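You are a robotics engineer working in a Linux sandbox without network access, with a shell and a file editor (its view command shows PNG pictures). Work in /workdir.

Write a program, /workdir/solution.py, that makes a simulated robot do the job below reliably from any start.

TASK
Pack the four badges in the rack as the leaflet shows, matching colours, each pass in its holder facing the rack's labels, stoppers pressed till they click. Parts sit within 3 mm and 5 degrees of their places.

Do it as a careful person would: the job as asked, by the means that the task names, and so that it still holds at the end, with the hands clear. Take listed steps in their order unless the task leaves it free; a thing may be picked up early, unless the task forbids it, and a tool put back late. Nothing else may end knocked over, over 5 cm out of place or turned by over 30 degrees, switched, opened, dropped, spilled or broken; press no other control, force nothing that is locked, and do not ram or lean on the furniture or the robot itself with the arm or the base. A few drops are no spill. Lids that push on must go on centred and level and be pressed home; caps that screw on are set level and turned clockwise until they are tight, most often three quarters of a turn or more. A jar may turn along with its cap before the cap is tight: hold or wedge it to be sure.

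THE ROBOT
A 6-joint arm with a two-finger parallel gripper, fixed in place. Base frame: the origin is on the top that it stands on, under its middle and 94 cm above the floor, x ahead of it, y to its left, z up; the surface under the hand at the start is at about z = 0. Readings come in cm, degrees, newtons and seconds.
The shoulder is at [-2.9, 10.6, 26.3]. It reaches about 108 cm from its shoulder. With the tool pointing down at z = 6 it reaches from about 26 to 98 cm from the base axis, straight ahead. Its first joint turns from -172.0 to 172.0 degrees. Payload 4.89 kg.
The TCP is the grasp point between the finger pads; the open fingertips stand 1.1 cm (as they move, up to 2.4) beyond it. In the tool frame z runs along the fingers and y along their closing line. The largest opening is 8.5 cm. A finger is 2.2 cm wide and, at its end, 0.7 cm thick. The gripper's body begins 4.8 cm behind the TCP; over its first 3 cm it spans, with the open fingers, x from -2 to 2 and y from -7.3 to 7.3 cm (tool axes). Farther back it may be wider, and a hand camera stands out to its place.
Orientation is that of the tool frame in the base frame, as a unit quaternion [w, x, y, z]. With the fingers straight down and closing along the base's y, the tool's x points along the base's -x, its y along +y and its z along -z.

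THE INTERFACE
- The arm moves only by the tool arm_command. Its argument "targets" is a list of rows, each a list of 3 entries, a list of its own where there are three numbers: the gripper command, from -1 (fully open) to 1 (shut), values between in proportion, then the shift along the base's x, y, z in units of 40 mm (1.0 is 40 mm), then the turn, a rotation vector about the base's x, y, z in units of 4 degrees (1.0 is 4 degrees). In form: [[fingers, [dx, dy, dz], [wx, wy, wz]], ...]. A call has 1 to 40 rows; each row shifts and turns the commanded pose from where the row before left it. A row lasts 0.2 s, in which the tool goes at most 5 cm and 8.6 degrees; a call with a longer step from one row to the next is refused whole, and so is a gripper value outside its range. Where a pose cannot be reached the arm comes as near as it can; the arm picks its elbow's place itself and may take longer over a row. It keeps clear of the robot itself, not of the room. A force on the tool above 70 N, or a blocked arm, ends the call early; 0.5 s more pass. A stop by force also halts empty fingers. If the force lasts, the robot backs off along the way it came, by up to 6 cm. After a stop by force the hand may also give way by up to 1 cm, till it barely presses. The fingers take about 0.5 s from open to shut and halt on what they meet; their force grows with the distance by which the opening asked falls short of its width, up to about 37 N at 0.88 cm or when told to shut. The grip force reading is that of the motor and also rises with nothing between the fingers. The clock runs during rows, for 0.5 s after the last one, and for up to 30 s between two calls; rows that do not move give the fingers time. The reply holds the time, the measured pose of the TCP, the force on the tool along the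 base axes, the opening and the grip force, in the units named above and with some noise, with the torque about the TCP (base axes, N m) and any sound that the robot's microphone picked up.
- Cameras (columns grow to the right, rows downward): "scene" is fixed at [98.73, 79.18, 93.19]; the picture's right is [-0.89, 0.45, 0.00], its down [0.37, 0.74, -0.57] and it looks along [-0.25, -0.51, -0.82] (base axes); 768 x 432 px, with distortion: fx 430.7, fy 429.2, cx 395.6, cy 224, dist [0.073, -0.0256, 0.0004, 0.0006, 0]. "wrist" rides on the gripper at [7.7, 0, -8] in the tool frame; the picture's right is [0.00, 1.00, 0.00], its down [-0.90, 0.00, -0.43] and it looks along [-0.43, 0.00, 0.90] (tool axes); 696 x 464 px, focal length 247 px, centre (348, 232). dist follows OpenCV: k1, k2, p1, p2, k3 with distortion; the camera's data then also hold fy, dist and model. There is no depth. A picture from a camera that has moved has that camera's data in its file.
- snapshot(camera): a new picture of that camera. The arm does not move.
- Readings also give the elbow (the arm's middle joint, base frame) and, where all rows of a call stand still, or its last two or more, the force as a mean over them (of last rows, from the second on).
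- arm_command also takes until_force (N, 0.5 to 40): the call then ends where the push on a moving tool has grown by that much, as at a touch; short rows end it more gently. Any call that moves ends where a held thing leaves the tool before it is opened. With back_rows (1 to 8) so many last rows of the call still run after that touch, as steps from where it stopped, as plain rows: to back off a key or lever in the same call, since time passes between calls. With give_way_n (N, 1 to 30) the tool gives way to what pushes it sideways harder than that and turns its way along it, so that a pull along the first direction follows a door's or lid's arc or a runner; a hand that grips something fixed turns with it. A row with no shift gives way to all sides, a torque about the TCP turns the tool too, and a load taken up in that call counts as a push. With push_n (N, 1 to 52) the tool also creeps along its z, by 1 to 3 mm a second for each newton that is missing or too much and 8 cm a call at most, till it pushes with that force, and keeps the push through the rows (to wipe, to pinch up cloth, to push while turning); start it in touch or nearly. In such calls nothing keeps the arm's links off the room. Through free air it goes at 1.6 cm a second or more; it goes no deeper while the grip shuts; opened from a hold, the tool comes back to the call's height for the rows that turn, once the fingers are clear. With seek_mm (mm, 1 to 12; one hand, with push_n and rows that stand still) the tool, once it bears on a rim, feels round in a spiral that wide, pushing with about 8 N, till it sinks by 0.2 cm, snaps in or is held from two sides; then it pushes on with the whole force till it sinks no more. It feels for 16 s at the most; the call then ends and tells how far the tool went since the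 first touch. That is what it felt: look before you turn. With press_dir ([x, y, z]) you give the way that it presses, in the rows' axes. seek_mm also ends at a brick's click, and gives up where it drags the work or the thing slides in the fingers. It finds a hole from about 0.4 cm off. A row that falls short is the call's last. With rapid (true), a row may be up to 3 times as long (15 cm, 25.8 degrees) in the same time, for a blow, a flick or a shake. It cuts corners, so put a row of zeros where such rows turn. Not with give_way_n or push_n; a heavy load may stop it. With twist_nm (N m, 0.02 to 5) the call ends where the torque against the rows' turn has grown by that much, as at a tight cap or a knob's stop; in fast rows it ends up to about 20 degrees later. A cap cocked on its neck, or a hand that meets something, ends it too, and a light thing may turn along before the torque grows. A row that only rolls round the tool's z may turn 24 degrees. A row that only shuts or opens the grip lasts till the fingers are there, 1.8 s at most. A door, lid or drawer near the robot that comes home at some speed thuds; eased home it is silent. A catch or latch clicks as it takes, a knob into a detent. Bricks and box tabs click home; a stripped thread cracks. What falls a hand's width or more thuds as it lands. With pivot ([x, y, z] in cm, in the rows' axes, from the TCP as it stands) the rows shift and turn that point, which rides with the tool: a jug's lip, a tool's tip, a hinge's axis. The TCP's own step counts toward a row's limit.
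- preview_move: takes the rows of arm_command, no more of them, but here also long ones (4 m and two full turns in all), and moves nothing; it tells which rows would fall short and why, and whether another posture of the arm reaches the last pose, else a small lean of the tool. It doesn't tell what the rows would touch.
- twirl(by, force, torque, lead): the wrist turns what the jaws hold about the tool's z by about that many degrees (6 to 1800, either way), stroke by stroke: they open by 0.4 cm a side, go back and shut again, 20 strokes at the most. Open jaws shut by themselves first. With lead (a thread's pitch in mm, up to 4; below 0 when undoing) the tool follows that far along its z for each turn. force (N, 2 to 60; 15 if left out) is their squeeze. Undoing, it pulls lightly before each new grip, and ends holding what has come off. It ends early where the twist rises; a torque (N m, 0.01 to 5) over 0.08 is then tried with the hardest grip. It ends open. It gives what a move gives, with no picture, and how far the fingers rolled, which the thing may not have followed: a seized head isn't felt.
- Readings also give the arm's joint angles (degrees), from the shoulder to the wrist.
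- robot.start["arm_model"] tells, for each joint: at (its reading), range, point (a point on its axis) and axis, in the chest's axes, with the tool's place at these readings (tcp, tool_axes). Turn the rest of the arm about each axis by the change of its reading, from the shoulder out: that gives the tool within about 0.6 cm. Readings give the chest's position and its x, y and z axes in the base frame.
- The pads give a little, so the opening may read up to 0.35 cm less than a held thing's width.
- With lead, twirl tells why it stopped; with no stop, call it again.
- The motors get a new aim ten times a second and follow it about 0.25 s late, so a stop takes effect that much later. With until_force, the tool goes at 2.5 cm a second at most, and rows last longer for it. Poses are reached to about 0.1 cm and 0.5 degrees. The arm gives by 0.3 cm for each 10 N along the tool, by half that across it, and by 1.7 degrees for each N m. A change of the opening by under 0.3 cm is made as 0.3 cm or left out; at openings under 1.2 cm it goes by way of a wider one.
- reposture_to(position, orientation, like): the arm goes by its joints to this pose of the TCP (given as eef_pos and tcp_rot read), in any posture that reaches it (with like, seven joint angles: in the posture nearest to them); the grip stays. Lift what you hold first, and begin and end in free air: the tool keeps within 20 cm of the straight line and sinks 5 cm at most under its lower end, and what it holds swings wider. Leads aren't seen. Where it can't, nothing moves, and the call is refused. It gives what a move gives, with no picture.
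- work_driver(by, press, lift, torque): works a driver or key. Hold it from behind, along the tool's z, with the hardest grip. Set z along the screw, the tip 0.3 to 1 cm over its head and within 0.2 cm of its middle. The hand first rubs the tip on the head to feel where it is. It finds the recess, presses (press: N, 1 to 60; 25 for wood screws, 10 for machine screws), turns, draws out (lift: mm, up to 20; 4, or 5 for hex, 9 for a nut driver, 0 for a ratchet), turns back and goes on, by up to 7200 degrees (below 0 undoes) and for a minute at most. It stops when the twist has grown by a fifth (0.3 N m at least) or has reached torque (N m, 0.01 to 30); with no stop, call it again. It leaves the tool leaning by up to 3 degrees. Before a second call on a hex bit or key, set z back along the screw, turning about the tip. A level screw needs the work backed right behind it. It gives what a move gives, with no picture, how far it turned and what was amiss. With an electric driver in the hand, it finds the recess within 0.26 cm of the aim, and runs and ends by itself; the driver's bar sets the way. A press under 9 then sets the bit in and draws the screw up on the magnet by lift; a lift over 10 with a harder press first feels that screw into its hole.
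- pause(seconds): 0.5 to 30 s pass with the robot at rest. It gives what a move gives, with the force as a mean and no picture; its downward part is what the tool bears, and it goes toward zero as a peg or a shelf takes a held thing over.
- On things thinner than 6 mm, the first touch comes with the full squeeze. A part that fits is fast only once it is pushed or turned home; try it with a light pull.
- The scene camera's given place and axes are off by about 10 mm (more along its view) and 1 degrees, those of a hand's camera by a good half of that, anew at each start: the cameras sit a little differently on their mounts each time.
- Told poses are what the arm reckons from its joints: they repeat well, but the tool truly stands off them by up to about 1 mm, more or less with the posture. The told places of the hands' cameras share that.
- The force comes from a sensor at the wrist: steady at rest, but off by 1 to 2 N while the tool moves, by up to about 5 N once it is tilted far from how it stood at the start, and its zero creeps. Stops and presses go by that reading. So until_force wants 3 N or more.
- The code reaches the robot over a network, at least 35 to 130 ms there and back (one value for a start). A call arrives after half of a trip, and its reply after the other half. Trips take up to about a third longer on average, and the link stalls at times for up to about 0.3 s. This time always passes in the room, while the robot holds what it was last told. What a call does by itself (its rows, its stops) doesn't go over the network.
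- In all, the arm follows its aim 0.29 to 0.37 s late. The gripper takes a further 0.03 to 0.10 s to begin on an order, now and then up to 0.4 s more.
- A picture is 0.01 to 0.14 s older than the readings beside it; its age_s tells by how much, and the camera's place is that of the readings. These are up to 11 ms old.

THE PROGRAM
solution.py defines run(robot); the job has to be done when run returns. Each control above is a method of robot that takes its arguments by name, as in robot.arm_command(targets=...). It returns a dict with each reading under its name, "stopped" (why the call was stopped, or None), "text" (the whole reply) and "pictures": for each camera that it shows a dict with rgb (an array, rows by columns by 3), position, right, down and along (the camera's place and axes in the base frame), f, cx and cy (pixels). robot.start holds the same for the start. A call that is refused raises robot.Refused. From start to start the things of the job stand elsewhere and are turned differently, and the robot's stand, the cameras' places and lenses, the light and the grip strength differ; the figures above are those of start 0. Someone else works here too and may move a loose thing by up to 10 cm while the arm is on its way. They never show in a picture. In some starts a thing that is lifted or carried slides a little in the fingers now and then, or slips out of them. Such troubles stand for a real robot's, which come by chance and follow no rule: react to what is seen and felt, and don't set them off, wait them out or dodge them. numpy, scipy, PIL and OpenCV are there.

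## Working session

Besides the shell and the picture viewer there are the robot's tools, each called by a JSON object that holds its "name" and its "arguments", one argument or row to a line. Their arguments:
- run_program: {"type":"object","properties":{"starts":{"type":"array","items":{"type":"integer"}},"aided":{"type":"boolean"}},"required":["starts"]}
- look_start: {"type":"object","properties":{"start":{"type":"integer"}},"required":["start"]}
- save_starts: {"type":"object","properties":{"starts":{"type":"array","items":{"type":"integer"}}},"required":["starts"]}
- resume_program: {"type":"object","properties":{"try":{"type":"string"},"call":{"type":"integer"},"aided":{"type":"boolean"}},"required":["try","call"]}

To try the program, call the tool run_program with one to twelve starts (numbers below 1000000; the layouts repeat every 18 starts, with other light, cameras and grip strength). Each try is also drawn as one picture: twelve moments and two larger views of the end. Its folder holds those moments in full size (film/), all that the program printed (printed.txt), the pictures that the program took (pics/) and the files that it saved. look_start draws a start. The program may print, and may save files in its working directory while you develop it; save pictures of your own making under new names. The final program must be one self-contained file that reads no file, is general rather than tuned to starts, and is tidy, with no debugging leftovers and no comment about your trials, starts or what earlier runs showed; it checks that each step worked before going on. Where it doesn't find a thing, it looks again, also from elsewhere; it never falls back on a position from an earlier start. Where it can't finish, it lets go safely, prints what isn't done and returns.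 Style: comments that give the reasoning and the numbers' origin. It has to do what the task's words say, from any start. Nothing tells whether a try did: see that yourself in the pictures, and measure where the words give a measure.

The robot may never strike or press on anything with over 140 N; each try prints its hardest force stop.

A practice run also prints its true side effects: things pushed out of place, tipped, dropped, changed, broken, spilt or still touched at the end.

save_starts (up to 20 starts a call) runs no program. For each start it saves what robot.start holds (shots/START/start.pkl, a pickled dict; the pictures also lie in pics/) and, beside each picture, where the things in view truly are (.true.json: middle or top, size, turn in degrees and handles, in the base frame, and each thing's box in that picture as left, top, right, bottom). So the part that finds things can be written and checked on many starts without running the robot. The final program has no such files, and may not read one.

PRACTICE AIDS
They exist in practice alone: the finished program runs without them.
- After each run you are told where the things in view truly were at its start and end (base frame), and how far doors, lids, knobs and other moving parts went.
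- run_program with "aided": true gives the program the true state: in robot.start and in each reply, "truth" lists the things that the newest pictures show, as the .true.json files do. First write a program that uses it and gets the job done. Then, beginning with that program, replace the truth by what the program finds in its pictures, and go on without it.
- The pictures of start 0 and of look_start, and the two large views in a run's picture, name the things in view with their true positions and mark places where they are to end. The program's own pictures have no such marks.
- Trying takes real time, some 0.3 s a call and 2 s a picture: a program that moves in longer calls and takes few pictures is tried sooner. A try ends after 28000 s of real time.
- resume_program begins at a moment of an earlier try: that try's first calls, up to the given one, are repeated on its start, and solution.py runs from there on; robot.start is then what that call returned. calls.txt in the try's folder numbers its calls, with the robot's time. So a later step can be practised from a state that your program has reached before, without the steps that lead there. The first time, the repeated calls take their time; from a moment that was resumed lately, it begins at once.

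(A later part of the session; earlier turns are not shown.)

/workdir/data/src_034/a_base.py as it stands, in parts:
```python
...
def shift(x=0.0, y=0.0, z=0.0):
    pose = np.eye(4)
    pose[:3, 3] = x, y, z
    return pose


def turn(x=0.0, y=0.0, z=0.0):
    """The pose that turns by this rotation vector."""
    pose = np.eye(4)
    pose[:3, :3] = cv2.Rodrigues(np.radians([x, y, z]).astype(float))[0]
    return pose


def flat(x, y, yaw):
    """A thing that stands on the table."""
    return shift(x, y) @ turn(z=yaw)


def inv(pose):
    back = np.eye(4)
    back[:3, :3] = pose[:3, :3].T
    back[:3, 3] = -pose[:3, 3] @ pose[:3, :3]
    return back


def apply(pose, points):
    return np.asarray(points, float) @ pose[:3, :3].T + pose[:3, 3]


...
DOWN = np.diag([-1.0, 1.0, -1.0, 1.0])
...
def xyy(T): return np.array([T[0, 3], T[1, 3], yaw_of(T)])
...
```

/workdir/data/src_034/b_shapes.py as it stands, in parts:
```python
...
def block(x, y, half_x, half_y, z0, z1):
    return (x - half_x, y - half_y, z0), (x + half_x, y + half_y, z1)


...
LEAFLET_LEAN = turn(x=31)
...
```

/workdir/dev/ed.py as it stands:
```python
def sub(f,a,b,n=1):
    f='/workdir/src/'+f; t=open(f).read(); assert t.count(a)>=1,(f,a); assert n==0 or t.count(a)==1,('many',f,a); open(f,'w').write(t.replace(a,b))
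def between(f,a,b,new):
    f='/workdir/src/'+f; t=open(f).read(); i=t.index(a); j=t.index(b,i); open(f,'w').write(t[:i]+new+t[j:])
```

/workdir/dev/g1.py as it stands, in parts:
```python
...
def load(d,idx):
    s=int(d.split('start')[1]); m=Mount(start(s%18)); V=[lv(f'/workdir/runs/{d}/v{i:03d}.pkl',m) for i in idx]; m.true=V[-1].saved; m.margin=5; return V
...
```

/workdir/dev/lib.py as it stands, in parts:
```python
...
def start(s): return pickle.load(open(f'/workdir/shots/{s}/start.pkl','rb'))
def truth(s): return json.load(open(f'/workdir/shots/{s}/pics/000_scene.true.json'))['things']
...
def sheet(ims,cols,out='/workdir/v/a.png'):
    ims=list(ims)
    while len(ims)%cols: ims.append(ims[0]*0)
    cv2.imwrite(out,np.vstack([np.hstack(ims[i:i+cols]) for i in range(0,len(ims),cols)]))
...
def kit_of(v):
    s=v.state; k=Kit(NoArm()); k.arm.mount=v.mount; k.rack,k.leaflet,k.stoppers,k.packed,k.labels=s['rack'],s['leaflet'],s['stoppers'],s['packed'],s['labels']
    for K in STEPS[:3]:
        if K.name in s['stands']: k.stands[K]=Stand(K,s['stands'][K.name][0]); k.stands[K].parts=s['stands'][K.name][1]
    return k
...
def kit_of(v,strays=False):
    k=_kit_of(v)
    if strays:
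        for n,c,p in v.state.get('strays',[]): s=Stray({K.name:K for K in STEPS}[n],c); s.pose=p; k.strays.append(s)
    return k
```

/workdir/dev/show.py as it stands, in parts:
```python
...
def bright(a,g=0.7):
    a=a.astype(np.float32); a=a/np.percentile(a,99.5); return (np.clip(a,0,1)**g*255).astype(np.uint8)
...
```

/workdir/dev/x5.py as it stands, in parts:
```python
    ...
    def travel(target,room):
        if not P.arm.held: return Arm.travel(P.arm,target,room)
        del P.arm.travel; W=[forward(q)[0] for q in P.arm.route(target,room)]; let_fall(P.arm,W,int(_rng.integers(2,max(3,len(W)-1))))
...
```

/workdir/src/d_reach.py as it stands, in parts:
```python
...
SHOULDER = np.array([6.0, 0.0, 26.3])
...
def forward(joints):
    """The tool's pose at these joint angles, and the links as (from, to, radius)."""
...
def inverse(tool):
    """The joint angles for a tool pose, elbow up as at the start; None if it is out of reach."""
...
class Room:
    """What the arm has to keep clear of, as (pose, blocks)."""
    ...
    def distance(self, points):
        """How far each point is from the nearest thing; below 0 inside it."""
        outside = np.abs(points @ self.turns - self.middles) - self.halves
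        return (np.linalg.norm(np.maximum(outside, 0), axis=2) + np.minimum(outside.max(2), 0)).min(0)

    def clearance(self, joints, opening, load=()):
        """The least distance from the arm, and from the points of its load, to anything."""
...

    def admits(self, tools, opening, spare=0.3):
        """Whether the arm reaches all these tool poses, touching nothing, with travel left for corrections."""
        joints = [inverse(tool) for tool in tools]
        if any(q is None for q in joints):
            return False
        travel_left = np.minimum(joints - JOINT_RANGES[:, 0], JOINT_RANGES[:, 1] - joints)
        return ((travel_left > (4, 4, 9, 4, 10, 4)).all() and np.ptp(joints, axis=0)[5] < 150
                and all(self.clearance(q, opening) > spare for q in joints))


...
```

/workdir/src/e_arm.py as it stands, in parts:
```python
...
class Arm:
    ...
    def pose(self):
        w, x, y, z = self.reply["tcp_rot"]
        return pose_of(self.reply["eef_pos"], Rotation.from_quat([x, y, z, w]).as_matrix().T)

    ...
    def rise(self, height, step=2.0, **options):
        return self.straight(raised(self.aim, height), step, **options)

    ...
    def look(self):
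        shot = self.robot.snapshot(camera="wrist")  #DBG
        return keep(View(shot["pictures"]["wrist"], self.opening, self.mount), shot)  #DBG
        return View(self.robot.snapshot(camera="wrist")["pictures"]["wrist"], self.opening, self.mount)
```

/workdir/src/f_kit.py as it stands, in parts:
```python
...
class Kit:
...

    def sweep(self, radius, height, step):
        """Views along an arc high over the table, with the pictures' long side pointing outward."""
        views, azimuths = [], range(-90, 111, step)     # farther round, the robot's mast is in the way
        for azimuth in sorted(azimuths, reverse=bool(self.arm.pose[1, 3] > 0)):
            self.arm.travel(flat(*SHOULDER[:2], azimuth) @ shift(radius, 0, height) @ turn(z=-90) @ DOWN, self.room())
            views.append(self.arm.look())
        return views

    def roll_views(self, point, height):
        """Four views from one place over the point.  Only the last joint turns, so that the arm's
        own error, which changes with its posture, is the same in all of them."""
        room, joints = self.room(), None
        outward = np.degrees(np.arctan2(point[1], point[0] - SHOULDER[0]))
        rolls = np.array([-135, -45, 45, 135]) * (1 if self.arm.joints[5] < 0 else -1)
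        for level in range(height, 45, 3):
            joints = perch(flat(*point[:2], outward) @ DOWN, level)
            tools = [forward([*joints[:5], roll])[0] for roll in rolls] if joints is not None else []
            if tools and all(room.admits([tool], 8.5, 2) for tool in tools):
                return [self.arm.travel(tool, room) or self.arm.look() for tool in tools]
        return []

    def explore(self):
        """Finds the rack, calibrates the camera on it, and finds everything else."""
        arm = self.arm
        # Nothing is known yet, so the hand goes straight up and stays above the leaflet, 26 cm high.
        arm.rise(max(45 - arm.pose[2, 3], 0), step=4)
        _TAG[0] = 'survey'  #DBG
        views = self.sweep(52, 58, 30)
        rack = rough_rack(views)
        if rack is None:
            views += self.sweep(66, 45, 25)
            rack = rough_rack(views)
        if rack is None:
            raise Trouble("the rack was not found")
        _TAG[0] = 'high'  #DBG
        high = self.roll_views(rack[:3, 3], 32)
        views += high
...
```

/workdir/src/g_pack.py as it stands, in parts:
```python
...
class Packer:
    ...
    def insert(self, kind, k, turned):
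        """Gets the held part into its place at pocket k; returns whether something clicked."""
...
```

View /workdir/v/a.png

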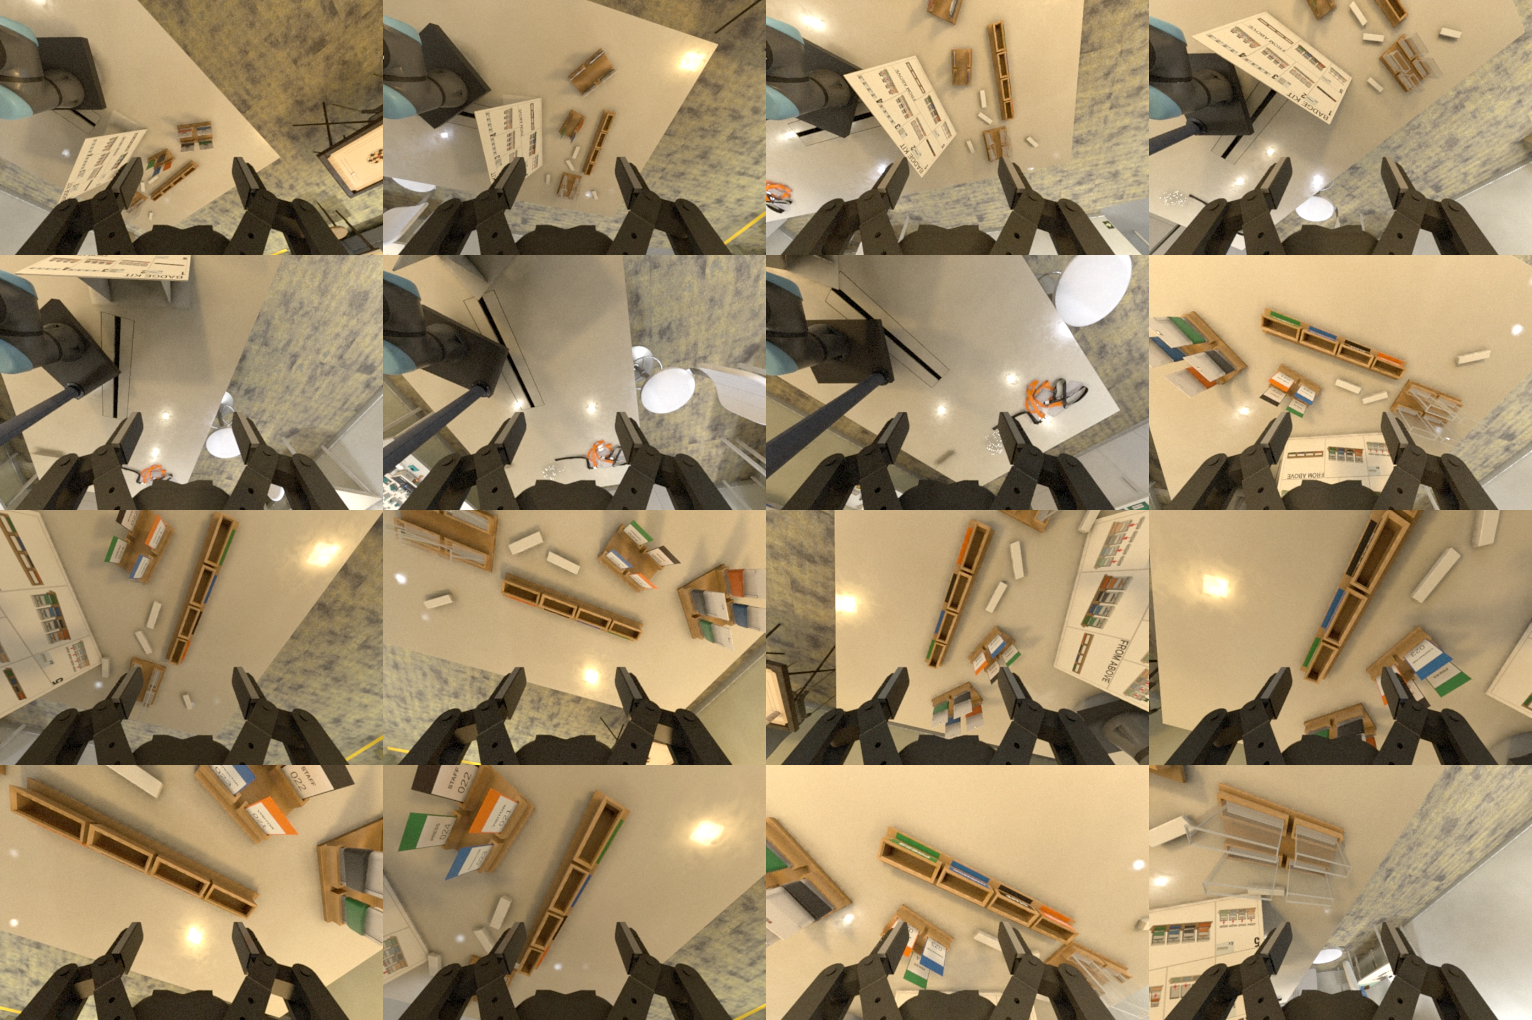

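```bash
cd /workdir; ls runs/032_start32 | grep -v '^v[0-9]' ; ls runs/032_start32/film; head -40 runs/032_start32/log.txt | cut -c1-220; head -30 runs/032_start32/calls.txt
```

```text
calls.txt
film
film.png
log.txt
pics
printed.txt
solution.py
00_0s.png
01_38s.png
02_79s.png
03_121s.png
04_157s.png
05_227s.png
06_286s.png
07_402s.png
08_504s.png
09_692s.png
10_809s.png
11_917s.png
  cmd 4  1.6 [61.43, 22.57, 44.98] F [0.1, 0.5, -0.2] [-0.05, 0.0, -0.01] w 8.51 0.1  
      lag [-0.01, 0.02, -0.02] [0.0, -0.11, 0.0]
  cmd 20  6.4 [5.99, 51.91, 58.03] F [0.6, -0.1, -0.4] [0.02, 0.09, 0.01] w 8.51 0.0  
      lag [-0.01, -0.09, 0.03] [0.11, -0.0, -0.0]
look 0 survey [6.01, 51.93, 58.07]
  cmd 9  9.2 [31.97, 45.02, 58.04] F [-0.1, 0.1, 0.0] [-0.01, -0.02, 0.01] w 8.51 0.1  
      lag [-0.03, -0.02, 0.04] [-0.14, -0.08, 0.09]
look 1 survey [31.99, 45.02, 58.06]
  cmd 9  11.9 [51.04, 26.03, 58.01] F [-0.4, 0.3, -0.1] [-0.05, -0.05, 0.01] w 8.51 0.0  
      lag [0.01, 0.03, 0.01] [0.06, 0.1, -0.1]
look 2 survey [51.04, 26.05, 58.02]
  cmd 9  14.7 [58.0, 0.01, 58.04] F [-0.1, -0.1, 0.3] [0.01, 0.0, 0.01] w 8.51 0.1  
      lag [0.0, 0.01, 0.04] [0.24, -0.08, 0.16]
look 3 survey [58.0, 0.02, 58.02]
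  cmd 9  17.5 [51.05, -25.99, 57.93] F [0.5, -0.1, 0.1] [0.02, 0.08, 0.0] w 8.51 0.1  
      lag [0.01, 0.01, -0.07] [-0.06, 0.1, 0.26]
look 4 survey [51.01, -25.99, 57.95]
  cmd 9  20.3 [31.96, -45.02, 57.97] F [0.2, 0.2, 0.1] [-0.01, 0.03, 0.03] w 8.51 0.0  
      lag [-0.04, 0.01, -0.03] [0.08, 0.14, -0.09]
look 5 survey [31.94, -45.02, 58.0]
  cmd 9  23.1 [6.03, -52.01, 57.96] F [0.1, 0.2, 0.0] [-0.01, 0.03, 0.01] w 8.51 0.0  
      lag [0.03, -0.01, -0.04] [-0.23, -0.0, -0.11]
look 6 survey [6.0, -51.97, 57.99]
  cmd 41  32.7 [67.36, 37.65, 31.98] F [0.4, 0.3, 0.3] [-0.03, 0.04, 0.02] w 8.51 0.1  
  cmd 41  33.7 [67.38, 37.61, 31.98] F [0.4, 0.3, 0.0] [-0.03, 0.04, 0.02] w 8.51 0.0  
      lag [-0.02, 0.01, -0.02] [0.03, 0.16, -0.1]
look 7 high [67.35, 37.65, 31.99]
  cmd 15  37.7 [67.37, 37.62, 32.04] F [-0.1, -0.3, -0.6] [0.05, -0.02, 0.02] w 8.51 0.1  
      lag [-0.03, 0.02, 0.04] [-0.0, -0.0, -0.13]
look 8 high [67.37, 37.64, 32.07]
  cmd 15  41.7 [67.41, 37.57, 32.02] F [0.0, -0.3, -0.2] [0.05, 0.0, 0.02] w 8.51 0.0  
      lag [0.01, -0.03, 0.02] [0.04, 0.16, -0.09]
look 9 high [67.41, 37.61, 32.08]
  cmd 15  45.7 [67.47, 37.63, 32.0] F [0.3, -0.3, 0.3] [0.04, 0.05, 0.01] w 8.51 0.1  
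      lag [0.07, 0.03, 0.0] [-0.23, 0.05, 0.01]
look 10 high [67.45, 37.65, 32.04]
high calibration [67.27, 39.07, 135.05] 0.81 [8.65, 0.56, -9.13]
leaflet [-1.94, 31.49, -170.56] [0.14, 0.17, 0.19, 0.16, 0.11, 0.5, 0.23, 0.12, 0.16, 0.13]
labels [0.13, 1.28] [[0.67, -1.23, -1.01], [0.21, -0.4, -1.53], [-0.28, 0.4, -0.84], [-0.43, -0.71, -1.03]]
stand sleeve [86.77, 8.57, 136.0] 0.46
1 1.6 s arm_command
2 6.4 s arm_command
3 6.5 s snapshot
4 9.2 s arm_command
5 9.3 s snapshot
6 11.9 s arm_command
7 12.1 s snapshot
8 14.7 s arm_command
9 14.8 s snapshot
10 17.5 s arm_command
11 17.6 s snapshot
12 20.3 s arm_command
13 20.4 s snapshot
14 23.1 s arm_command
15 23.2 s snapshot
16 32.7 s arm_command
17 33.7 s arm_command
18 33.8 s snapshot
19 37.7 s arm_command
20 37.8 s snapshot
21 41.7 s arm_command
22 41.8 s snapshot
23 45.7 s arm_command
24 45.8 s snapshot
25 53.6 s arm_command
26 53.7 s snapshot
27 57.4 s arm_command
28 57.5 s snapshot
29 61.2 s arm_command
30 61.3 s snapshot
```

```bash
cd /workdir; grep -h -i leaflet runs/*start14/log.txt | cut -c1-200; for d in runs/*start14; do echo $d; grep -m9 look $d/log.txt | cut -c1-80; done; head -24 runs/033_start50/log.txt | cut -c1-200
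```

```text
leaflet [1.96, -31.51, 9.52] [0.65, 0.33, 0.18, 0.23, 0.18]
leaflet [2.08, -31.43, 9.41] [0.49, 0.32, 0.2, 0.23, 0.21]
runs/013_start14
runs/015_start14
look 0 survey [6.03, 51.97, 58.08]
look 1 survey [32.0, 45.02, 57.93]
look 2 survey [51.02, 26.1, 57.97]
look 3 survey [58.03, -0.02, 58.01]
look 4 survey [51.0, -25.95, 58.05]
look 5 survey [31.94, -45.04, 58.05]
look 6 survey [6.06, -51.94, 58.03]
runs/028_start14
look 0 survey [5.99, 51.95, 57.99]
look 1 survey [32.02, 45.05, 57.99]
look 2 survey [50.99, 26.02, 58.01]
look 3 survey [57.99, 0.03, 58.03]
look 4 survey [51.07, -25.95, 58.03]
look 5 survey [32.0, -45.03, 58.01]
look 6 survey [6.02, -51.98, 58.01]
look 7 high [66.78, 39.38, 32.07]
look 8 high [66.76, 39.38, 32.05]
  cmd 6  1.9 [51.94, 0.77, 45.01] F [-0.7, -0.4, 0.1] [0.06, -0.11, -0.01] w 8.51 0.1  
      lag [0.0, 0.04, 0.01] [0.0, 0.0, 0.0]
  cmd 23  7.3 [6.04, 52.0, 58.02] F [-0.3, -0.1, 0.1] [0.02, -0.03, 0.0] w 8.51 0.0  
      lag [0.04, -0.0, 0.02] [-0.0, 0.11, 0.0]
look 0 survey [6.08, 52.04, 58.03]
  cmd 9  10.1 [32.0, 45.03, 58.02] F [-0.8, 0.4, 0.4] [-0.06, -0.1, -0.01] w 8.51 0.0  
      lag [-0.0, -0.0, 0.02] [0.19, -0.17, -0.02]
look 1 survey [32.05, 45.02, 58.07]
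  cmd 9  12.8 [51.04, 25.95, 58.0] F [-0.9, 0.3, 0.6] [-0.06, -0.11, -0.01] w 8.51 0.0  
      lag [0.01, -0.05, 0.0] [0.02, 0.26, -0.1]
look 2 survey [51.09, 25.93, 58.02]
  cmd 9  15.5 [57.98, -0.02, 57.99] F [-0.4, 0.9, 0.4] [-0.12, -0.05, 0.0] w 8.51 0.0  
      lag [-0.02, -0.02, -0.01] [-0.25, 0.08, 0.0]
look 3 survey [58.01, -0.04, 58.02]
  cmd 9  18.3 [51.0, -25.98, 58.01] F [-0.5, 0.5, 0.9] [-0.07, -0.06, 0.0] w 8.51 0.1  
      lag [-0.04, 0.02, 0.01] [-0.0, -0.0, 0.26]
look 4 survey [51.04, -26.01, 58.02]
  cmd 9  21.0 [32.01, -45.04, 57.98] F [-0.3, 0.1, 0.8] [-0.01, -0.04, -0.01] w 8.51 0.0  
      lag [0.01, -0.0, -0.02] [-0.08, -0.14, -0.1]
look 5 survey [32.0, -45.05, 58.0]
  cmd 9  23.8 [5.97, -52.01, 57.95] F [0.1, 0.1, 0.5] [-0.01, 0.01, 0.0] w 8.51 0.1  
      lag [-0.03, -0.01, -0.05] [-0.11, -0.23, -0.0]
look 6 survey [5.98, -52.03, 57.99]
  cmd 42  33.2 [67.99, 38.82, 32.03] F [-0.1, -0.9, 0.0] [0.13, -0.01, 0.0] w 8.51 0.0  grep: runs/013_start14/log.txt: No such file or directory
```

```bash
cd /workdir/dev; cat > t1.py <<'E'
from g1 import *
ims=[]
for d in ('032_start32','033_start50','028_start14'):
    f=sorted(glob.glob(f'/workdir/runs/{d}/film/*.png'))
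    for k in (0,1,-1): ims.append(cv2.resize(cv2.imread(f[k]),(560,315)))
sheet(ims,3)
for d in ('032_start32','033_start50'):
    V=load(d,range(0,18)); kit=kit_of(V[-1]); print(xyy(kit.leaflet))
    L=kit.leaflet
    room=Room([(L @ LEAFLET_LEAN, [block(0, -0.25, 21.8, 0.25, 0, 29.9)])])
    out=[]
    for az in range(90,-91,-6):
        q=inverse(flat(*SHOULDER[:2], az) @ shift(52, 0, 58) @ turn(z=-90) @ DOWN)
        tool,links=forward(q)
        bd=lambda P:(np.linalg.norm(np.maximum(np.abs(apply(inv(L@LEAFLET_LEAN),P)-(0,-0.25,15))-(21.8,0.25,15),0),axis=1))
        out.append((az,round(min(bd(np.linspace(a,b,20)).min()-r for a,b,r in links),1)))
    print(out)
E
python t1.py
```

```text
[ 46.64  15.19 -35.32]
[(90, np.float64(24.3)), (84, np.float64(23.4)), (78, np.float64(22.4)), (72, np.float64(21.3)), (66, np.float64(20.2)), (60, np.float64(19.0)), (54, np.float64(17.8)), (48, np.float64(16.5)), (42, np.float64(15.1)), (36, np.float64(13.8)), (30, np.float64(12.3)), (24, np.float64(10.9)), (18, np.float64(9.5)), (12, np.float64(8.0)), (6, np.float64(6.6)), (0, np.float64(5.3)), (-6, np.float64(4.0)), (-12, np.float64(2.9)), (-18, np.float64(2.0)), (-24, np.float64(1.5)), (-30, np.float64(1.5)), (-36, np.float64(1.8)), (-42, np.float64(2.2)), (-48, np.float64(2.8)), (-54, np.float64(3.6)), (-60, np.float64(4.4)), (-66, np.float64(5.4)), (-72, np.float64(6.5)), (-78, np.float64(7.6)), (-84, np.float64(8.9)), (-90, np.float64(10.2))]
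[ 46.66  15.27 -35.18]
[(90, np.float64(24.3)), (84, np.float64(23.4)), (78, np.float64(22.4)), (72, np.float64(21.3)), (66, np.float64(20.2)), (60, np.float64(19.0)), (54, np.float64(17.8)), (48, np.float64(16.5)), (42, np.float64(15.2)), (36, np.float64(13.8)), (30, np.float64(12.4)), (24, np.float64(10.9)), (18, np.float64(9.5)), (12, np.float64(8.1)), (6, np.float64(6.6)), (0, np.float64(5.3)), (-6, np.float64(4.0)), (-12, np.float64(2.9)), (-18, np.float64(2.1)), (-24, np.float64(1.5)), (-30, np.float64(1.5)), (-36, np.float64(1.8)), (-42, np.float64(2.3)), (-48, np.float64(2.9)), (-54, np.float64(3.6)), (-60, np.float64(4.5)), (-66, np.float64(5.4)), (-72, np.float64(6.5)), (-78, np.float64(7.7)), (-84, np.float64(8.9)), (-90, np.float64(10.3))]
```

View /workdir/v/a.png

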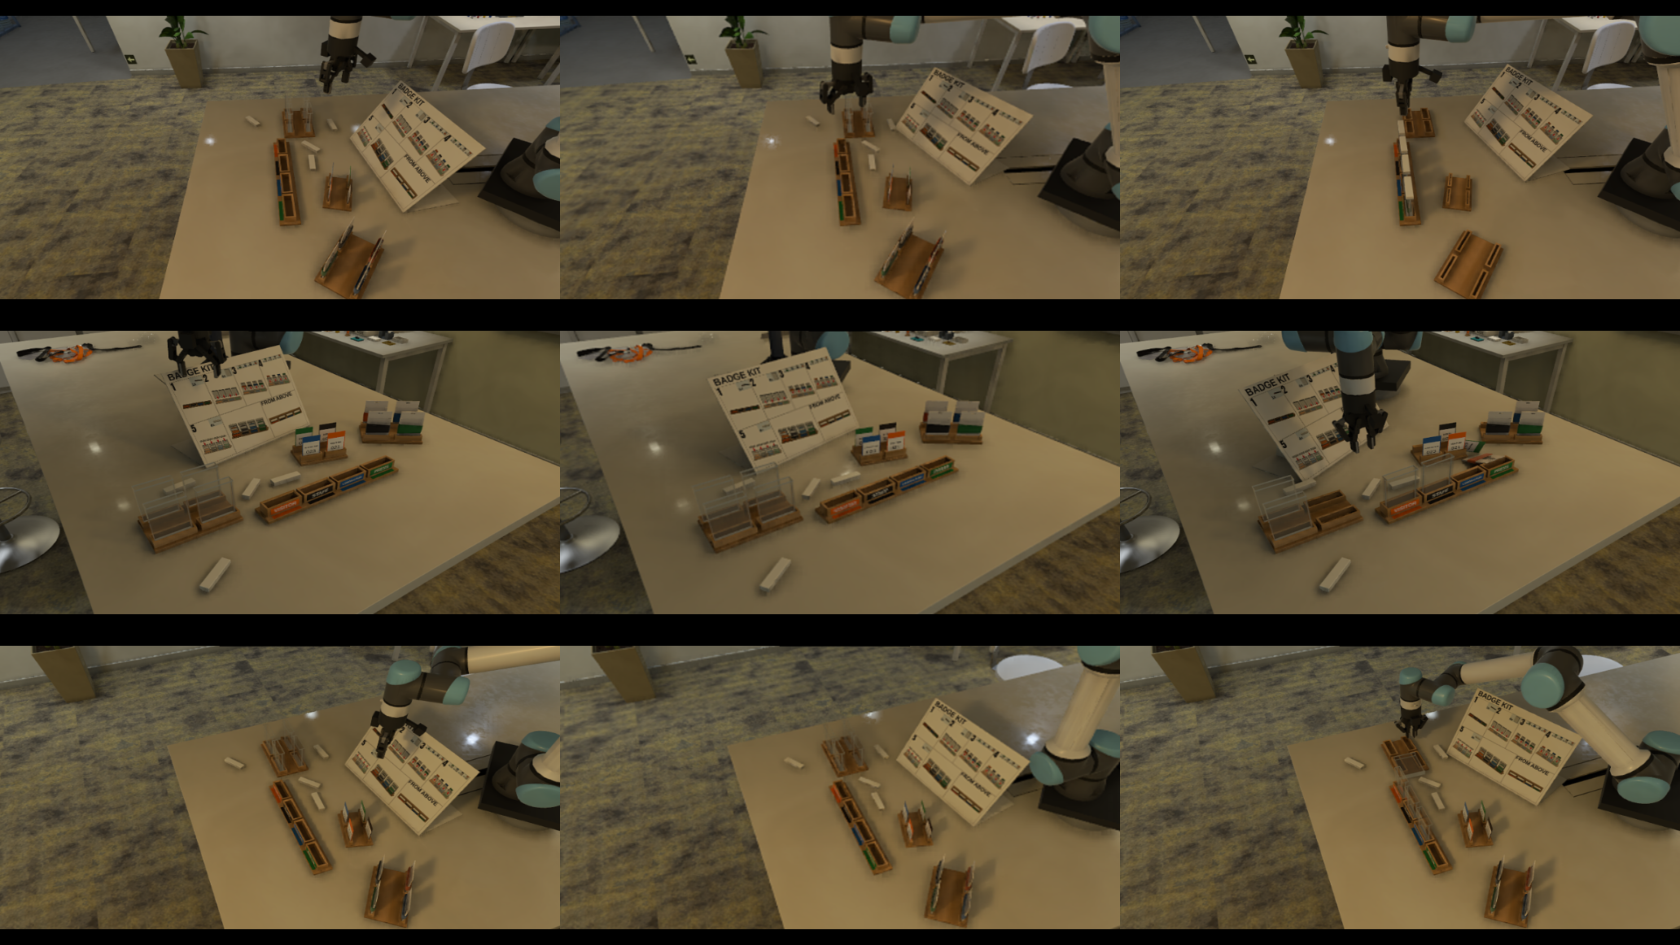

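```bash
cd /workdir/dev; cat ../runs/032_start32/printed.txt | head; cat ../runs/033_start50/printed.txt | head; cat > t1.py <<'E'
from g1 import *
ims=[]
d='028_start14'
f=sorted(glob.glob(f'/workdir/runs/{d}/film/*.png')); print([x.split('/')[-1] for x in f], cv2.imread(f[0]).shape)
for x in f:
    a=cv2.imread(x); h,w=a.shape[:2]; ims.append(cv2.resize(bright(a[int(.05*h):int(.7*h),int(.5*w):]),(420,306)))
sheet(ims,4)
E
python t1.py
```

```text
Setback: the fingers landed on something
Setback: the fingers landed on something
Setback: the fingers landed on something
All four badges are packed.
['00_0s.png', '01_16s.png', '02_37s.png', '03_76s.png', '04_97s.png', '05_115s.png', '06_144s.png', '07_173s.png', '08_210s.png', '09_264s.png', '10_310s.png', '11_346s.png'] (400, 640, 3)
```

View /workdir/v/a.png

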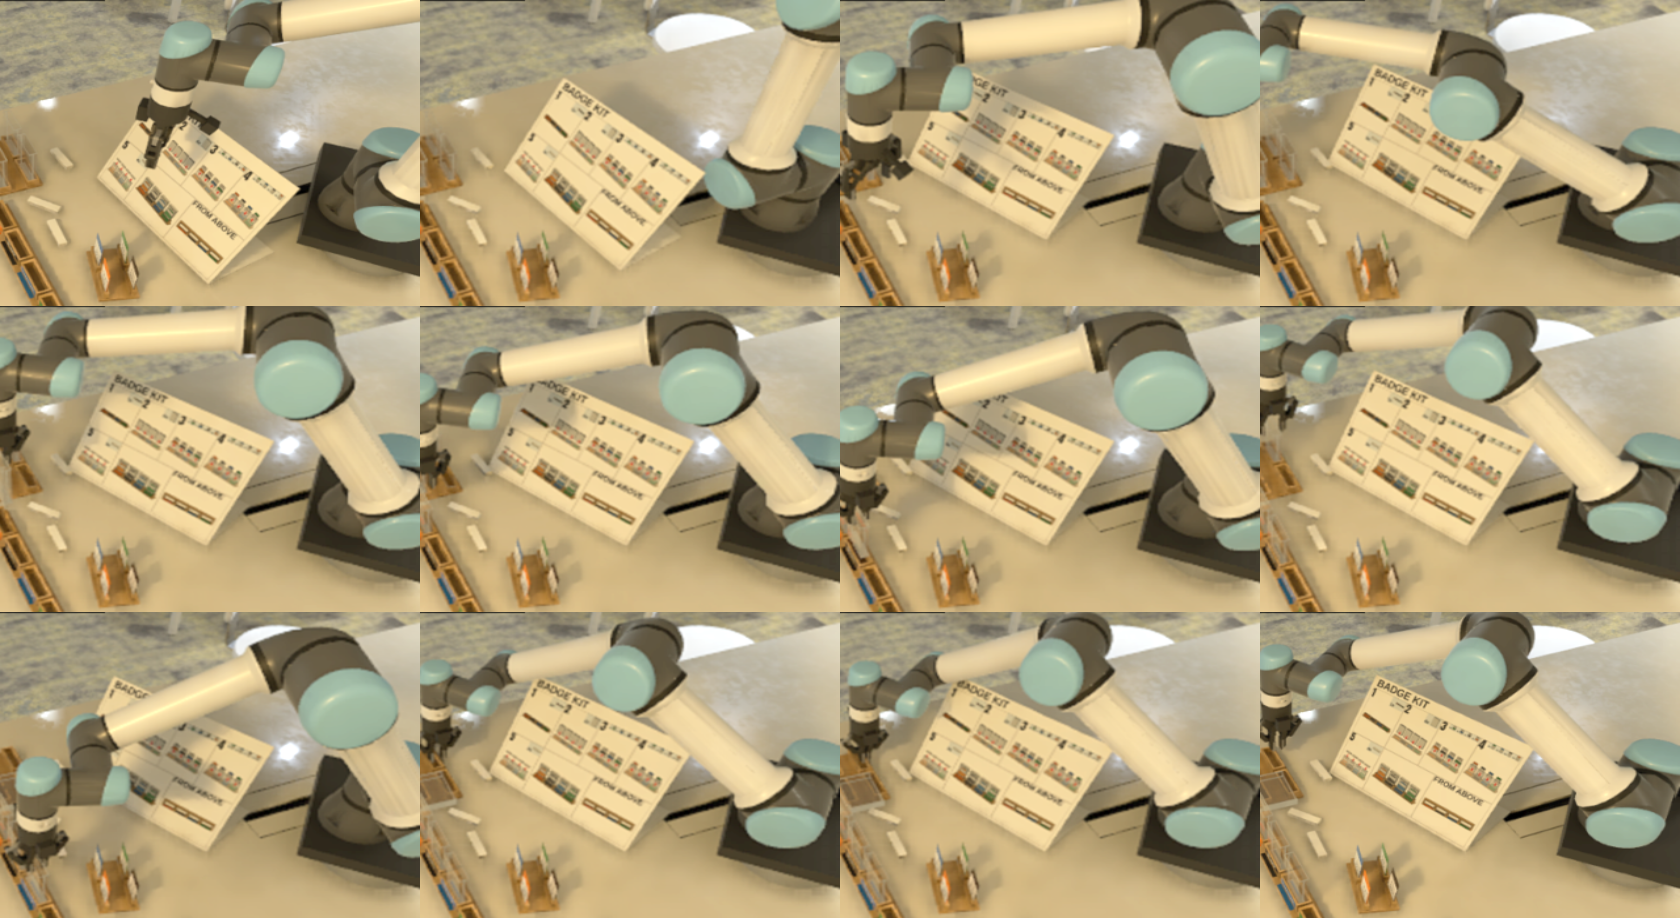

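```bash
cd /workdir/dev; cat > t1.py <<'E'
from g1 import *
R={}
for d in sorted(glob.glob('/workdir/runs/03[1-5]*'))+sorted(glob.glob('/workdir/runs/02[89]*'))+sorted(glob.glob('/workdir/runs/030*')):
    s=int(d.split('start')[1]); o=pickle.load(open(d+'/v016.pkl','rb'))
    if o.get('state'): R.setdefault(s%18,[]).append((d.split('/')[-1],o['state']))
pickle.dump(R,open('/workdir/data/states.pkl','wb'))
for s in range(18):
    if s not in R: print(s,'none'); continue
    st=R[s][0][1]; L=st['leaflet']; S=start(s)
    top=apply(L@LEAFLET_LEAN,[(x,0,z) for x in np.linspace(-21.8,21.8,44) for z in (24,27,30)]); r=np.linalg.norm(top[:,:2]-SHOULDER[:2],axis=1); k=r.argmin()
    T=np.array([t['centre'] for t in truth(s)]); az=np.degrees(np.arctan2(T[:,1],T[:,0]-6))
    print(s,'start',np.round(S['eef_pos']),'base',S['joint angles'][0],'rack',xyy(st['rack']).round(),'leaflet',xyy(L).round(),'near',r[k].round(1),'az',np.degrees(np.arctan2(top[k,1],top[k,0]-6)).round(),'things az',az.min().round(),az.max().round(),'far from start',np.linalg.norm(T[:,:2]-S['eef_pos'][:2],axis=1).max().round())
for s in (14,32,50):
    import os
    print(s, os.path.exists(f'/workdir/shots/{s}'))
print(start(14)['arm_model'])
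E
python t1.py; ls ../shots
```

```text
0
1
10
11
12
13
14
15
16
17
2
3
4
5
6
7
8
9Traceback (most recent call last):
  File "/workdir/dev/t1.py", line 4, in <module>
    s=int(d.split('start')[1]); o=pickle.load(open(d+'/v016.pkl','rb'))
                                              ~~~~^^^^^^^^^^^^^^^^^^^^
FileNotFoundError: [Errno 2] No such file or directory: '/workdir/runs/029_start3/v016.pkl'
```

```bash
cd /workdir/dev; sed -i "s|    s=int(d.split('start')\[1\]); o=|    if not glob.glob(d+'/v016.pkl'): continue\n    s=int(d.split('start')[1]); o=|" t1.py; python t1.py; grep -h "^  cmd" ../runs/03[1-3]*/log.txt -m1 | cut -c1-50 | head -30; for d in ../runs/03[1-3]*; do echo -n "$d "; grep -m1 cmd $d/log.txt | cut -c1-50; done
```

```text
0 start [33. 40. 27.] base 40.0 rack [ 80.  30. -90.] leaflet [ 45.  40. -82.] near 31.0 az 31.0 things az -9.0 51.0 far from start 67.0
1 start [ 58. -20.  33.] base -34.6 rack [ 85.  20. -90.] leaflet [ 54.  20. -91.] near 31.9 az -1.0 things az -18.0 37.0 far from start 84.0
2 start [ 44. -12.  30.] base -37.4 rack [ 74.  39. -45.] leaflet [ 51.  12. -46.] near 25.5 az 42.0 things az 2.0 60.0 far from start 83.0
3 start [ 54. -33.  33.] base -47.2 rack [ 75. -20. -90.] leaflet [ 43. -15. -88.] near 21.4 az 3.0 things az -49.0 17.0 far from start 54.0
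4 start [ 31. -37.  32.] base -73.0 rack [ 45. -20.   0.] leaflet [ 48. -48.  -1.] near 63.0 az -72.0 things az -89.0 -8.0 far from start 65.0
5 start [54.  8. 32.] base -6.6 rack [  89.  -25. -135.] leaflet [  69.    2. -134.] near 36.5 az -4.0 things az -47.0 8.0 far from start 67.0
6 start [ 60. -15.  25.] base -29.9 rack [ 75.  25. -90.] leaflet [ 42.  32. -88.] near 23.1 az 25.0 things az -13.0 48.0 far from start 82.0
7 start [35. 38. 33.] base 36.5 rack [ 74.  46. -45.] leaflet [ 54.  18. -44.] near 31.0 az 46.0 things az 4.0 61.0 far from start 71.0
8 start [45. 15. 26.] base 1.9 rack [ 85.  20. -90.] leaflet [ 50.  21. -90.] near 28.9 az 1.0 things az -18.0 43.0 far from start 57.0
9 start [ 21. -45.  27.] base -88.0 rack [  81.  -25. -135.] leaflet [  54.   -5. -140.] near 22.7 az -18.0 things az -50.0 4.0 far from start 103.0
10 start [ 42. -47.  27.] base -65.8 rack [ 80.  20. -90.] leaflet [ 46.  11. -92.] near 24.0 az -1.0 things az -19.0 42.0 far from start 114.0
11 start [ 48. -41.  31.] base -57.1 rack [  74.  -46. -135.] leaflet [  51.  -20. -137.] near 29.8 az -47.0 things az -67.0 -6.0 far from start 58.0
12 start [62.  9. 35.] base -4.5 rack [ 40.  45. -90.] leaflet [  5.  49. -87.] near 29.0 az 114.0 things az -2.0 82.0 far from start 79.0
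13 start [63. -0. 24.] base -13.6 rack [ 85.  30. -90.] leaflet [ 52.  19. -91.] near 30.6 az -2.0 things az -11.0 45.0 far from start 72.0
14 start [48. 18. 30.] base 6.4 rack [ 67.  39. -45.] leaflet [ 47.  15. -35.] near 20.6 az 47.0 things az 0.0 70.0 far from start 54.0
15 start [ 41. -27.  35.] base -55.2 rack [ 75.  20. -90.] leaflet [ 42.  26. -83.] near 23.0 az 6.0 things az -23.0 44.0 far from start 93.0
16 start [55. 16. 29.] base 3.5 rack [ 85.  20. -90.] leaflet [ 50.  14. -94.] near 27.8 az -4.0 things az -17.0 40.0 far from start 54.0
17 start [ 39. -21.  25.] base -53.0 rack [ 80.  25. -90.] leaflet [ 54.  36. -87.] near 36.4 az 22.0 things az -17.0 46.0 far from start 95.0
14 True
32 False
50 False
{'at': [6.45, -3.71, 0.0, 115.34, 111.64, 89.99, 6.43], 'range': [[-170.0, 170.0], [-95.0, 112.0], [0.0, 0.0], [2.0, 164.0], [-66.0, 273.0], [-170.0, 170.0], [-175.0, 175.0]], 'point': [[6.0, 0.0, 0.0], [4.45, 13.71, 0.0], [4.45, 13.71, 0.0], [3.19, 0.39, 42.41], [39.4, 4.48, 27.96], [37.97, 17.1, 27.96], [47.91, 18.22, 17.97]], 'axis': [[0.0, 0.0, 1.0], [-0.1123, 0.9937, 0.0], [0.0, 0.0, 0.0], [-0.1123, 0.9937, 0.0], [0.1123, -0.9937, 0.0], [-0.9937, -0.1123, -0.0001], [0.0001, 0.0002, -1.0]], 'slides': [False, False, False, False, False, False, False], 'tcp': [47.91, 18.22, 3.76], 'tool_axes': [[-1.0, -0.0002, -0.0001], [-0.0002, 1.0, 0.0002], [0.0001, 0.0002, -1.0]]}
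  cmd 5  1.8 [59.16, -23.2, 44.99] F [-0.1, -0.2, 
  cmd 6  1.9 [51.92, -9.84, 44.97] F [-0.3, -0.3, 
  cmd 6  1.9 [39.51, 27.59, 44.98] F [0.2, 0.4, 0.
  cmd 4  1.5 [56.76, -21.05, 44.99] F [0.9, -0.5, 
  cmd 4  1.5 [40.23, -17.18, 45.0] F [0.5, 0.1, -0
  cmd 6  1.9 [49.17, -14.76, 44.99] F [0.1, 0.0, 0
  cmd 7  2.2 [44.52, 17.21, 44.99] F [0.3, -0.2, -
  cmd 7  2.1 [52.96, 10.5, 44.99] F [0.1, -0.4, -0
  cmd 5  1.7 [44.12, -0.82, 44.97] F [0.1, 0.2, 0.
  cmd 6  1.9 [46.12, -12.63, 45.0] F [-0.2, 0.3, -
  cmd 6  1.9 [40.44, 23.59, 44.99] F [0.0, 0.2, 0.
  cmd 6  1.9 [43.86, 0.4, 45.02] F [-0.2, -0.2, -0
  cmd 4  1.6 [61.43, 22.57, 44.98] F [0.1, 0.5, -0
  cmd 6  1.9 [51.01, 33.77, 45.05] F [-0.1, 0.2, -
  cmd 4  1.5 [43.41, -12.78, 45.02] F [0.0, 0.5, -
  cmd 5  1.7 [38.57, 29.78, 44.98] F [0.4, -0.1, -
  cmd 6  1.9 [63.32, 2.81, 45.06] F [-0.4, 0.0, -0
  cmd 4  1.6 [38.96, 25.56, 45.04] F [-0.3, 0.1, 0
  cmd 6  1.9 [42.0, -29.94, 44.98] F [0.5, 0.0, -0
  cmd 7  2.1 [52.05, -27.9, 45.01] F [0.1, 0.0, -0
  cmd 6  1.9 [58.26, -1.25, 44.97] F [-0.4, 0.2, 0
  cmd 6  1.9 [51.48, -1.57, 45.04] F [-0.3, 0.6, -
  cmd 7  2.1 [43.64, 6.55, 45.04] F [-0.1, 0.6, -0
  cmd 6  1.9 [51.94, 0.77, 45.01] F [-0.7, -0.4, 0
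../runs/031_start20   cmd 5  1.8 [59.16, -23.2, 44.99] F [-0.1, -0.2, 
../runs/031_start23   cmd 6  1.9 [51.92, -9.84, 44.97] F [-0.3, -0.3, 
../runs/031_start26   cmd 6  1.9 [39.51, 27.59, 44.98] F [0.2, 0.4, 0.
../runs/031_start27   cmd 4  1.5 [56.76, -21.05, 44.99] F [0.9, -0.5, 
../runs/031_start29   cmd 4  1.5 [40.23, -17.18, 45.0] F [0.5, 0.1, -0
../runs/031_start31   cmd 6  1.9 [49.17, -14.76, 44.99] F [0.1, 0.0, 0
../runs/032_start18   cmd 7  2.2 [44.52, 17.21, 44.99] F [0.3, -0.2, -
../runs/032_start19   cmd 7  2.1 [52.96, 10.5, 44.99] F [0.1, -0.4, -0
../runs/032_start22   cmd 5  1.7 [44.12, -0.82, 44.97] F [0.1, 0.2, 0.
../runs/032_start24   cmd 6  1.9 [46.12, -12.63, 45.0] F [-0.2, 0.3, -
../runs/032_start28   cmd 6  1.9 [40.44, 23.59, 44.99] F [0.0, 0.2, 0.
../runs/032_start30   cmd 6  1.9 [43.86, 0.4, 45.02] F [-0.2, -0.2, -0
../runs/032_start32   cmd 4  1.6 [61.43, 22.57, 44.98] F [0.1, 0.5, -0
../runs/032_start33   cmd 6  1.9 [51.01, 33.77, 45.05] F [-0.1, 0.2, -
../runs/032_start34   cmd 4  1.5 [43.41, -12.78, 45.02] F [0.0, 0.5, -
../runs/032_start35   cmd 5  1.7 [38.57, 29.78, 44.98] F [0.4, -0.1, -
../runs/033_start36   cmd 6  1.9 [63.32, 2.81, 45.06] F [-0.4, 0.0, -0
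../runs/033_start37   cmd 4  1.6 [38.96, 25.56, 45.04] F [-0.3, 0.1, 0
../runs/033_start39   cmd 6  1.9 [42.0, -29.94, 44.98] F [0.5, 0.0, -0
../runs/033_start40   cmd 7  2.1 [52.05, -27.9, 45.01] F [0.1, 0.0, -0
../runs/033_start42   cmd 6  1.9 [58.26, -1.25, 44.97] F [-0.4, 0.2, 0
../runs/033_start47   cmd 6  1.9 [51.48, -1.57, 45.04] F [-0.3, 0.6, -
../runs/033_start48   cmd 7  2.1 [43.64, 6.55, 45.04] F [-0.1, 0.6, -0
../runs/033_start50   cmd 6  1.9 [51.94, 0.77, 45.01] F [-0.7, -0.4, 0
```

```bash
cd /workdir; grep -h -i "block" runs/*/log.txt | cut -c1-420 | head -8; grep -h leaflet runs/033_start4[78]/log.txt; grep -h "^  cmd" runs/03*/log.txt | sed 's/.* w [0-9.]* [-0-9.]* //' | cut -c1-110 | sort | uniq -c | sort -rn | head
```

```text
  cmd 3  44.7 [77.78, -79.09, 22.45] F [0.7, 4.6, 3.0] [-0.11, 0.27, -0.34] w 8.51 0.1 stopped in row 2: the arm was blocked (upper arm on something outside); the commanded pose is now the measured one 
  cmd 9  46.6 [77.72, -78.98, 31.0] F [1.3, 4.5, 3.0] [-0.1, 0.33, -0.39] w 8.51 0.1 stopped in row 6: the arm was blocked (upper arm on something outside); the commanded pose is now the measured one 
  cmd 14 {'until_force': 5} 767.6 [75.2, 0.61, 8.82] F [0.9, -0.7, -0.4] [0.11, 0.12, 0.01] w 3.96 0.1 stopped in row 3: the arm was blocked (forearm on something outside); the commanded pose is now the measured one 
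  cmd 14 {'until_force': 5} 782.2 [75.22, 0.68, 8.65] F [0.0, -0.4, -0.3] [0.08, 0.01, 0.0] w 3.96 0.0 stopped in row 4: the arm was blocked (forearm on something outside); the commanded pose is now the measured one 
  cmd 14 {'until_force': 5} 796.5 [75.29, 0.95, 8.35] F [0.0, 0.1, 0.0] [-0.01, -0.01, 0.0] w 3.96 0.1 stopped in row 5: the arm was blocked (forearm on something outside); the commanded pose is now the measured one 
leaflet [0.41, 35.35, 171.05] [0.14, 0.13, 0.17, 0.18, 0.21, 0.44, 0.21, 0.16, 0.13, 0.19]
leaflet [-0.08, -35.67, -9.53] [0.4, 0.38, 0.16, 0.11, 0.15, 0.14, 0.14, 0.19, 0.2, 0.21]
leaflet [3.46, 34.84, -177.6] [0.29, 0.29, 0.24, 0.24, 0.28, 0.54, 0.39, 0.13, 0.17, 0.12]
leaflet [21.46, 33.4, 180.0] [0.29, 0.42, 0.17, 0.18, 0.11, 0.27, 0.32, 0.24, 0.25, 0.25]
   7185  
     49 stopped in row 16: touch 
     49 stopped in row 15: touch 
     49 stopped in row 14: touch 
     23 stopped in row 18: touch snap
     19 stopped in row 13: touch 
     14 stopped in row 17: touch snap
     13 stopped in row 19: touch 
     12 stopped in row 16: touch snap
     11 stopped in row 12: touch 
```

```bash
cd /workdir/dev; cp -r ../src ../data/src_035; python - <<'E'
from ed import *
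sub('d_reach.py','''    def admits(self, tools, opening, spare=0.3):''','''    def swings(self, bases, spare=0.3):
        """Whether the shoulder's housing stays clear while the first joint turns through these angles.

        It sticks out 22 cm to the arm's left, at the height of the leaflet's top.
        """
        angles = np.radians(np.linspace(min(bases), max(bases), 2 + int(np.ptp(bases) / 3)) + 90)
        return self.distance(SHOULDER + 15.8 * np.c_[np.cos(angles), np.sin(angles), 0 * angles]).min() > 6 + spare

    def admits(self, tools, opening, spare=0.3):''')
sub('d_reach.py','''                and all(self.clearance(q, opening) > spare for q in joints))''','''                and all(self.clearance(q, opening) > spare for q in joints) and self.swings([q[0] for q in joints]))''')
between('f_kit.py','    def sweep(self','    def roll_views','''    def glance(self):
        """Views from high up, to both sides and straight down, that need no turn of the first joint."""
        joints = inverse(shift(SHOULDER[0] + 48, 0, 58) @ turn(z=-90) @ DOWN)
        tools = [forward([self.arm.joints[0], *joints[1:4], swing, joints[5]])[0] for swing in (50, 90, 130)]
        return [self.arm.travel(tool, self.room()) or self.arm.look() for tool in tools]

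    def sweep(self, radius, height, step):
        """Views along an arc high over the table, with the pictures' long side pointing outward."""
        arm, room, views = self.arm, self.room(), []
        # Farther round, the robot's mast is in the way.
        for azimuth in sorted(range(-90, 111, step), reverse=bool(arm.pose[1, 3] > 0)):
            tool = flat(*SHOULDER[:2], azimuth) @ shift(radius, 0, height) @ turn(z=-90) @ DOWN
            if room.admits([tool], 8.5, 2) and room.swings([arm.joints[0], inverse(tool)[0]], 1.5):
                arm.travel(tool, room)
                views.append(arm.look())
        return views

''')
sub('f_kit.py','''        views = self.sweep(52, 58, 30)
''','''        views = self.glance()
        views += self.sweep(52, 58, 30)
''')
E
cat > x6.py <<'E'
def run(robot):
    packer = Packer(robot); _P[0] = packer; kit = packer.kit; arm = packer.arm
    arm.rise(max(45 - arm.pose[2, 3], 0), step=4)
    _TAG[0] = 'glance'
    kit.glance()
E
cd ..; python build.py dbg dev/x6.py; python - <<'E'
import sys; sys.path.insert(0,'/workdir/dev')
from lib import *
print(inverse(shift(SHOULDER[0] + 48, 0, 58) @ turn(z=-90) @ DOWN))
j=inverse(shift(SHOULDER[0] + 48, 0, 58) @ turn(z=-90) @ DOWN)
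for s in (50,90,130): print(forward([0,*j[1:4],s,j[5]])[0].round(2))
R=Room([])
for r,h,st in ((52,58,30),(66,45,25),(60,50,25),(66,45,20)):
    print([R.admits([flat(*SHOULDER[:2], a) @ shift(r, 0, h) @ turn(z=-90) @ DOWN],8.5,2) for a in range(-90,111,st)])
E
```

```text
[-16.21  -1.    71.    70.    90.    73.79]
[[-0.28  0.96  0.   52.09]
 [ 0.74  0.21  0.64 28.96]
 [ 0.62  0.18 -0.77 63.66]
 [ 0.    0.    0.    1.  ]]
[[-0.28  0.96  0.   52.09]
 [ 0.96  0.28  0.   13.4 ]
 [-0.    0.   -1.   58.  ]
 [ 0.    0.    0.    1.  ]]
[[-0.28  0.96  0.   52.09]
 [ 0.74  0.21 -0.64 -2.16]
 [-0.62 -0.18 -0.77 63.66]
 [ 0.    0.    0.    1.  ]]
[False, np.True_, np.True_, np.True_, np.True_, np.True_, np.True_]
[False, np.True_, np.True_, np.True_, np.True_, np.True_, np.True_, np.True_, np.True_]
[False, np.True_, np.True_, np.True_, np.True_, np.True_, np.True_, np.True_, np.True_]
[False, np.True_, np.True_, np.True_, np.True_, np.True_, np.True_, np.True_, np.True_, np.True_, np.True_]
```

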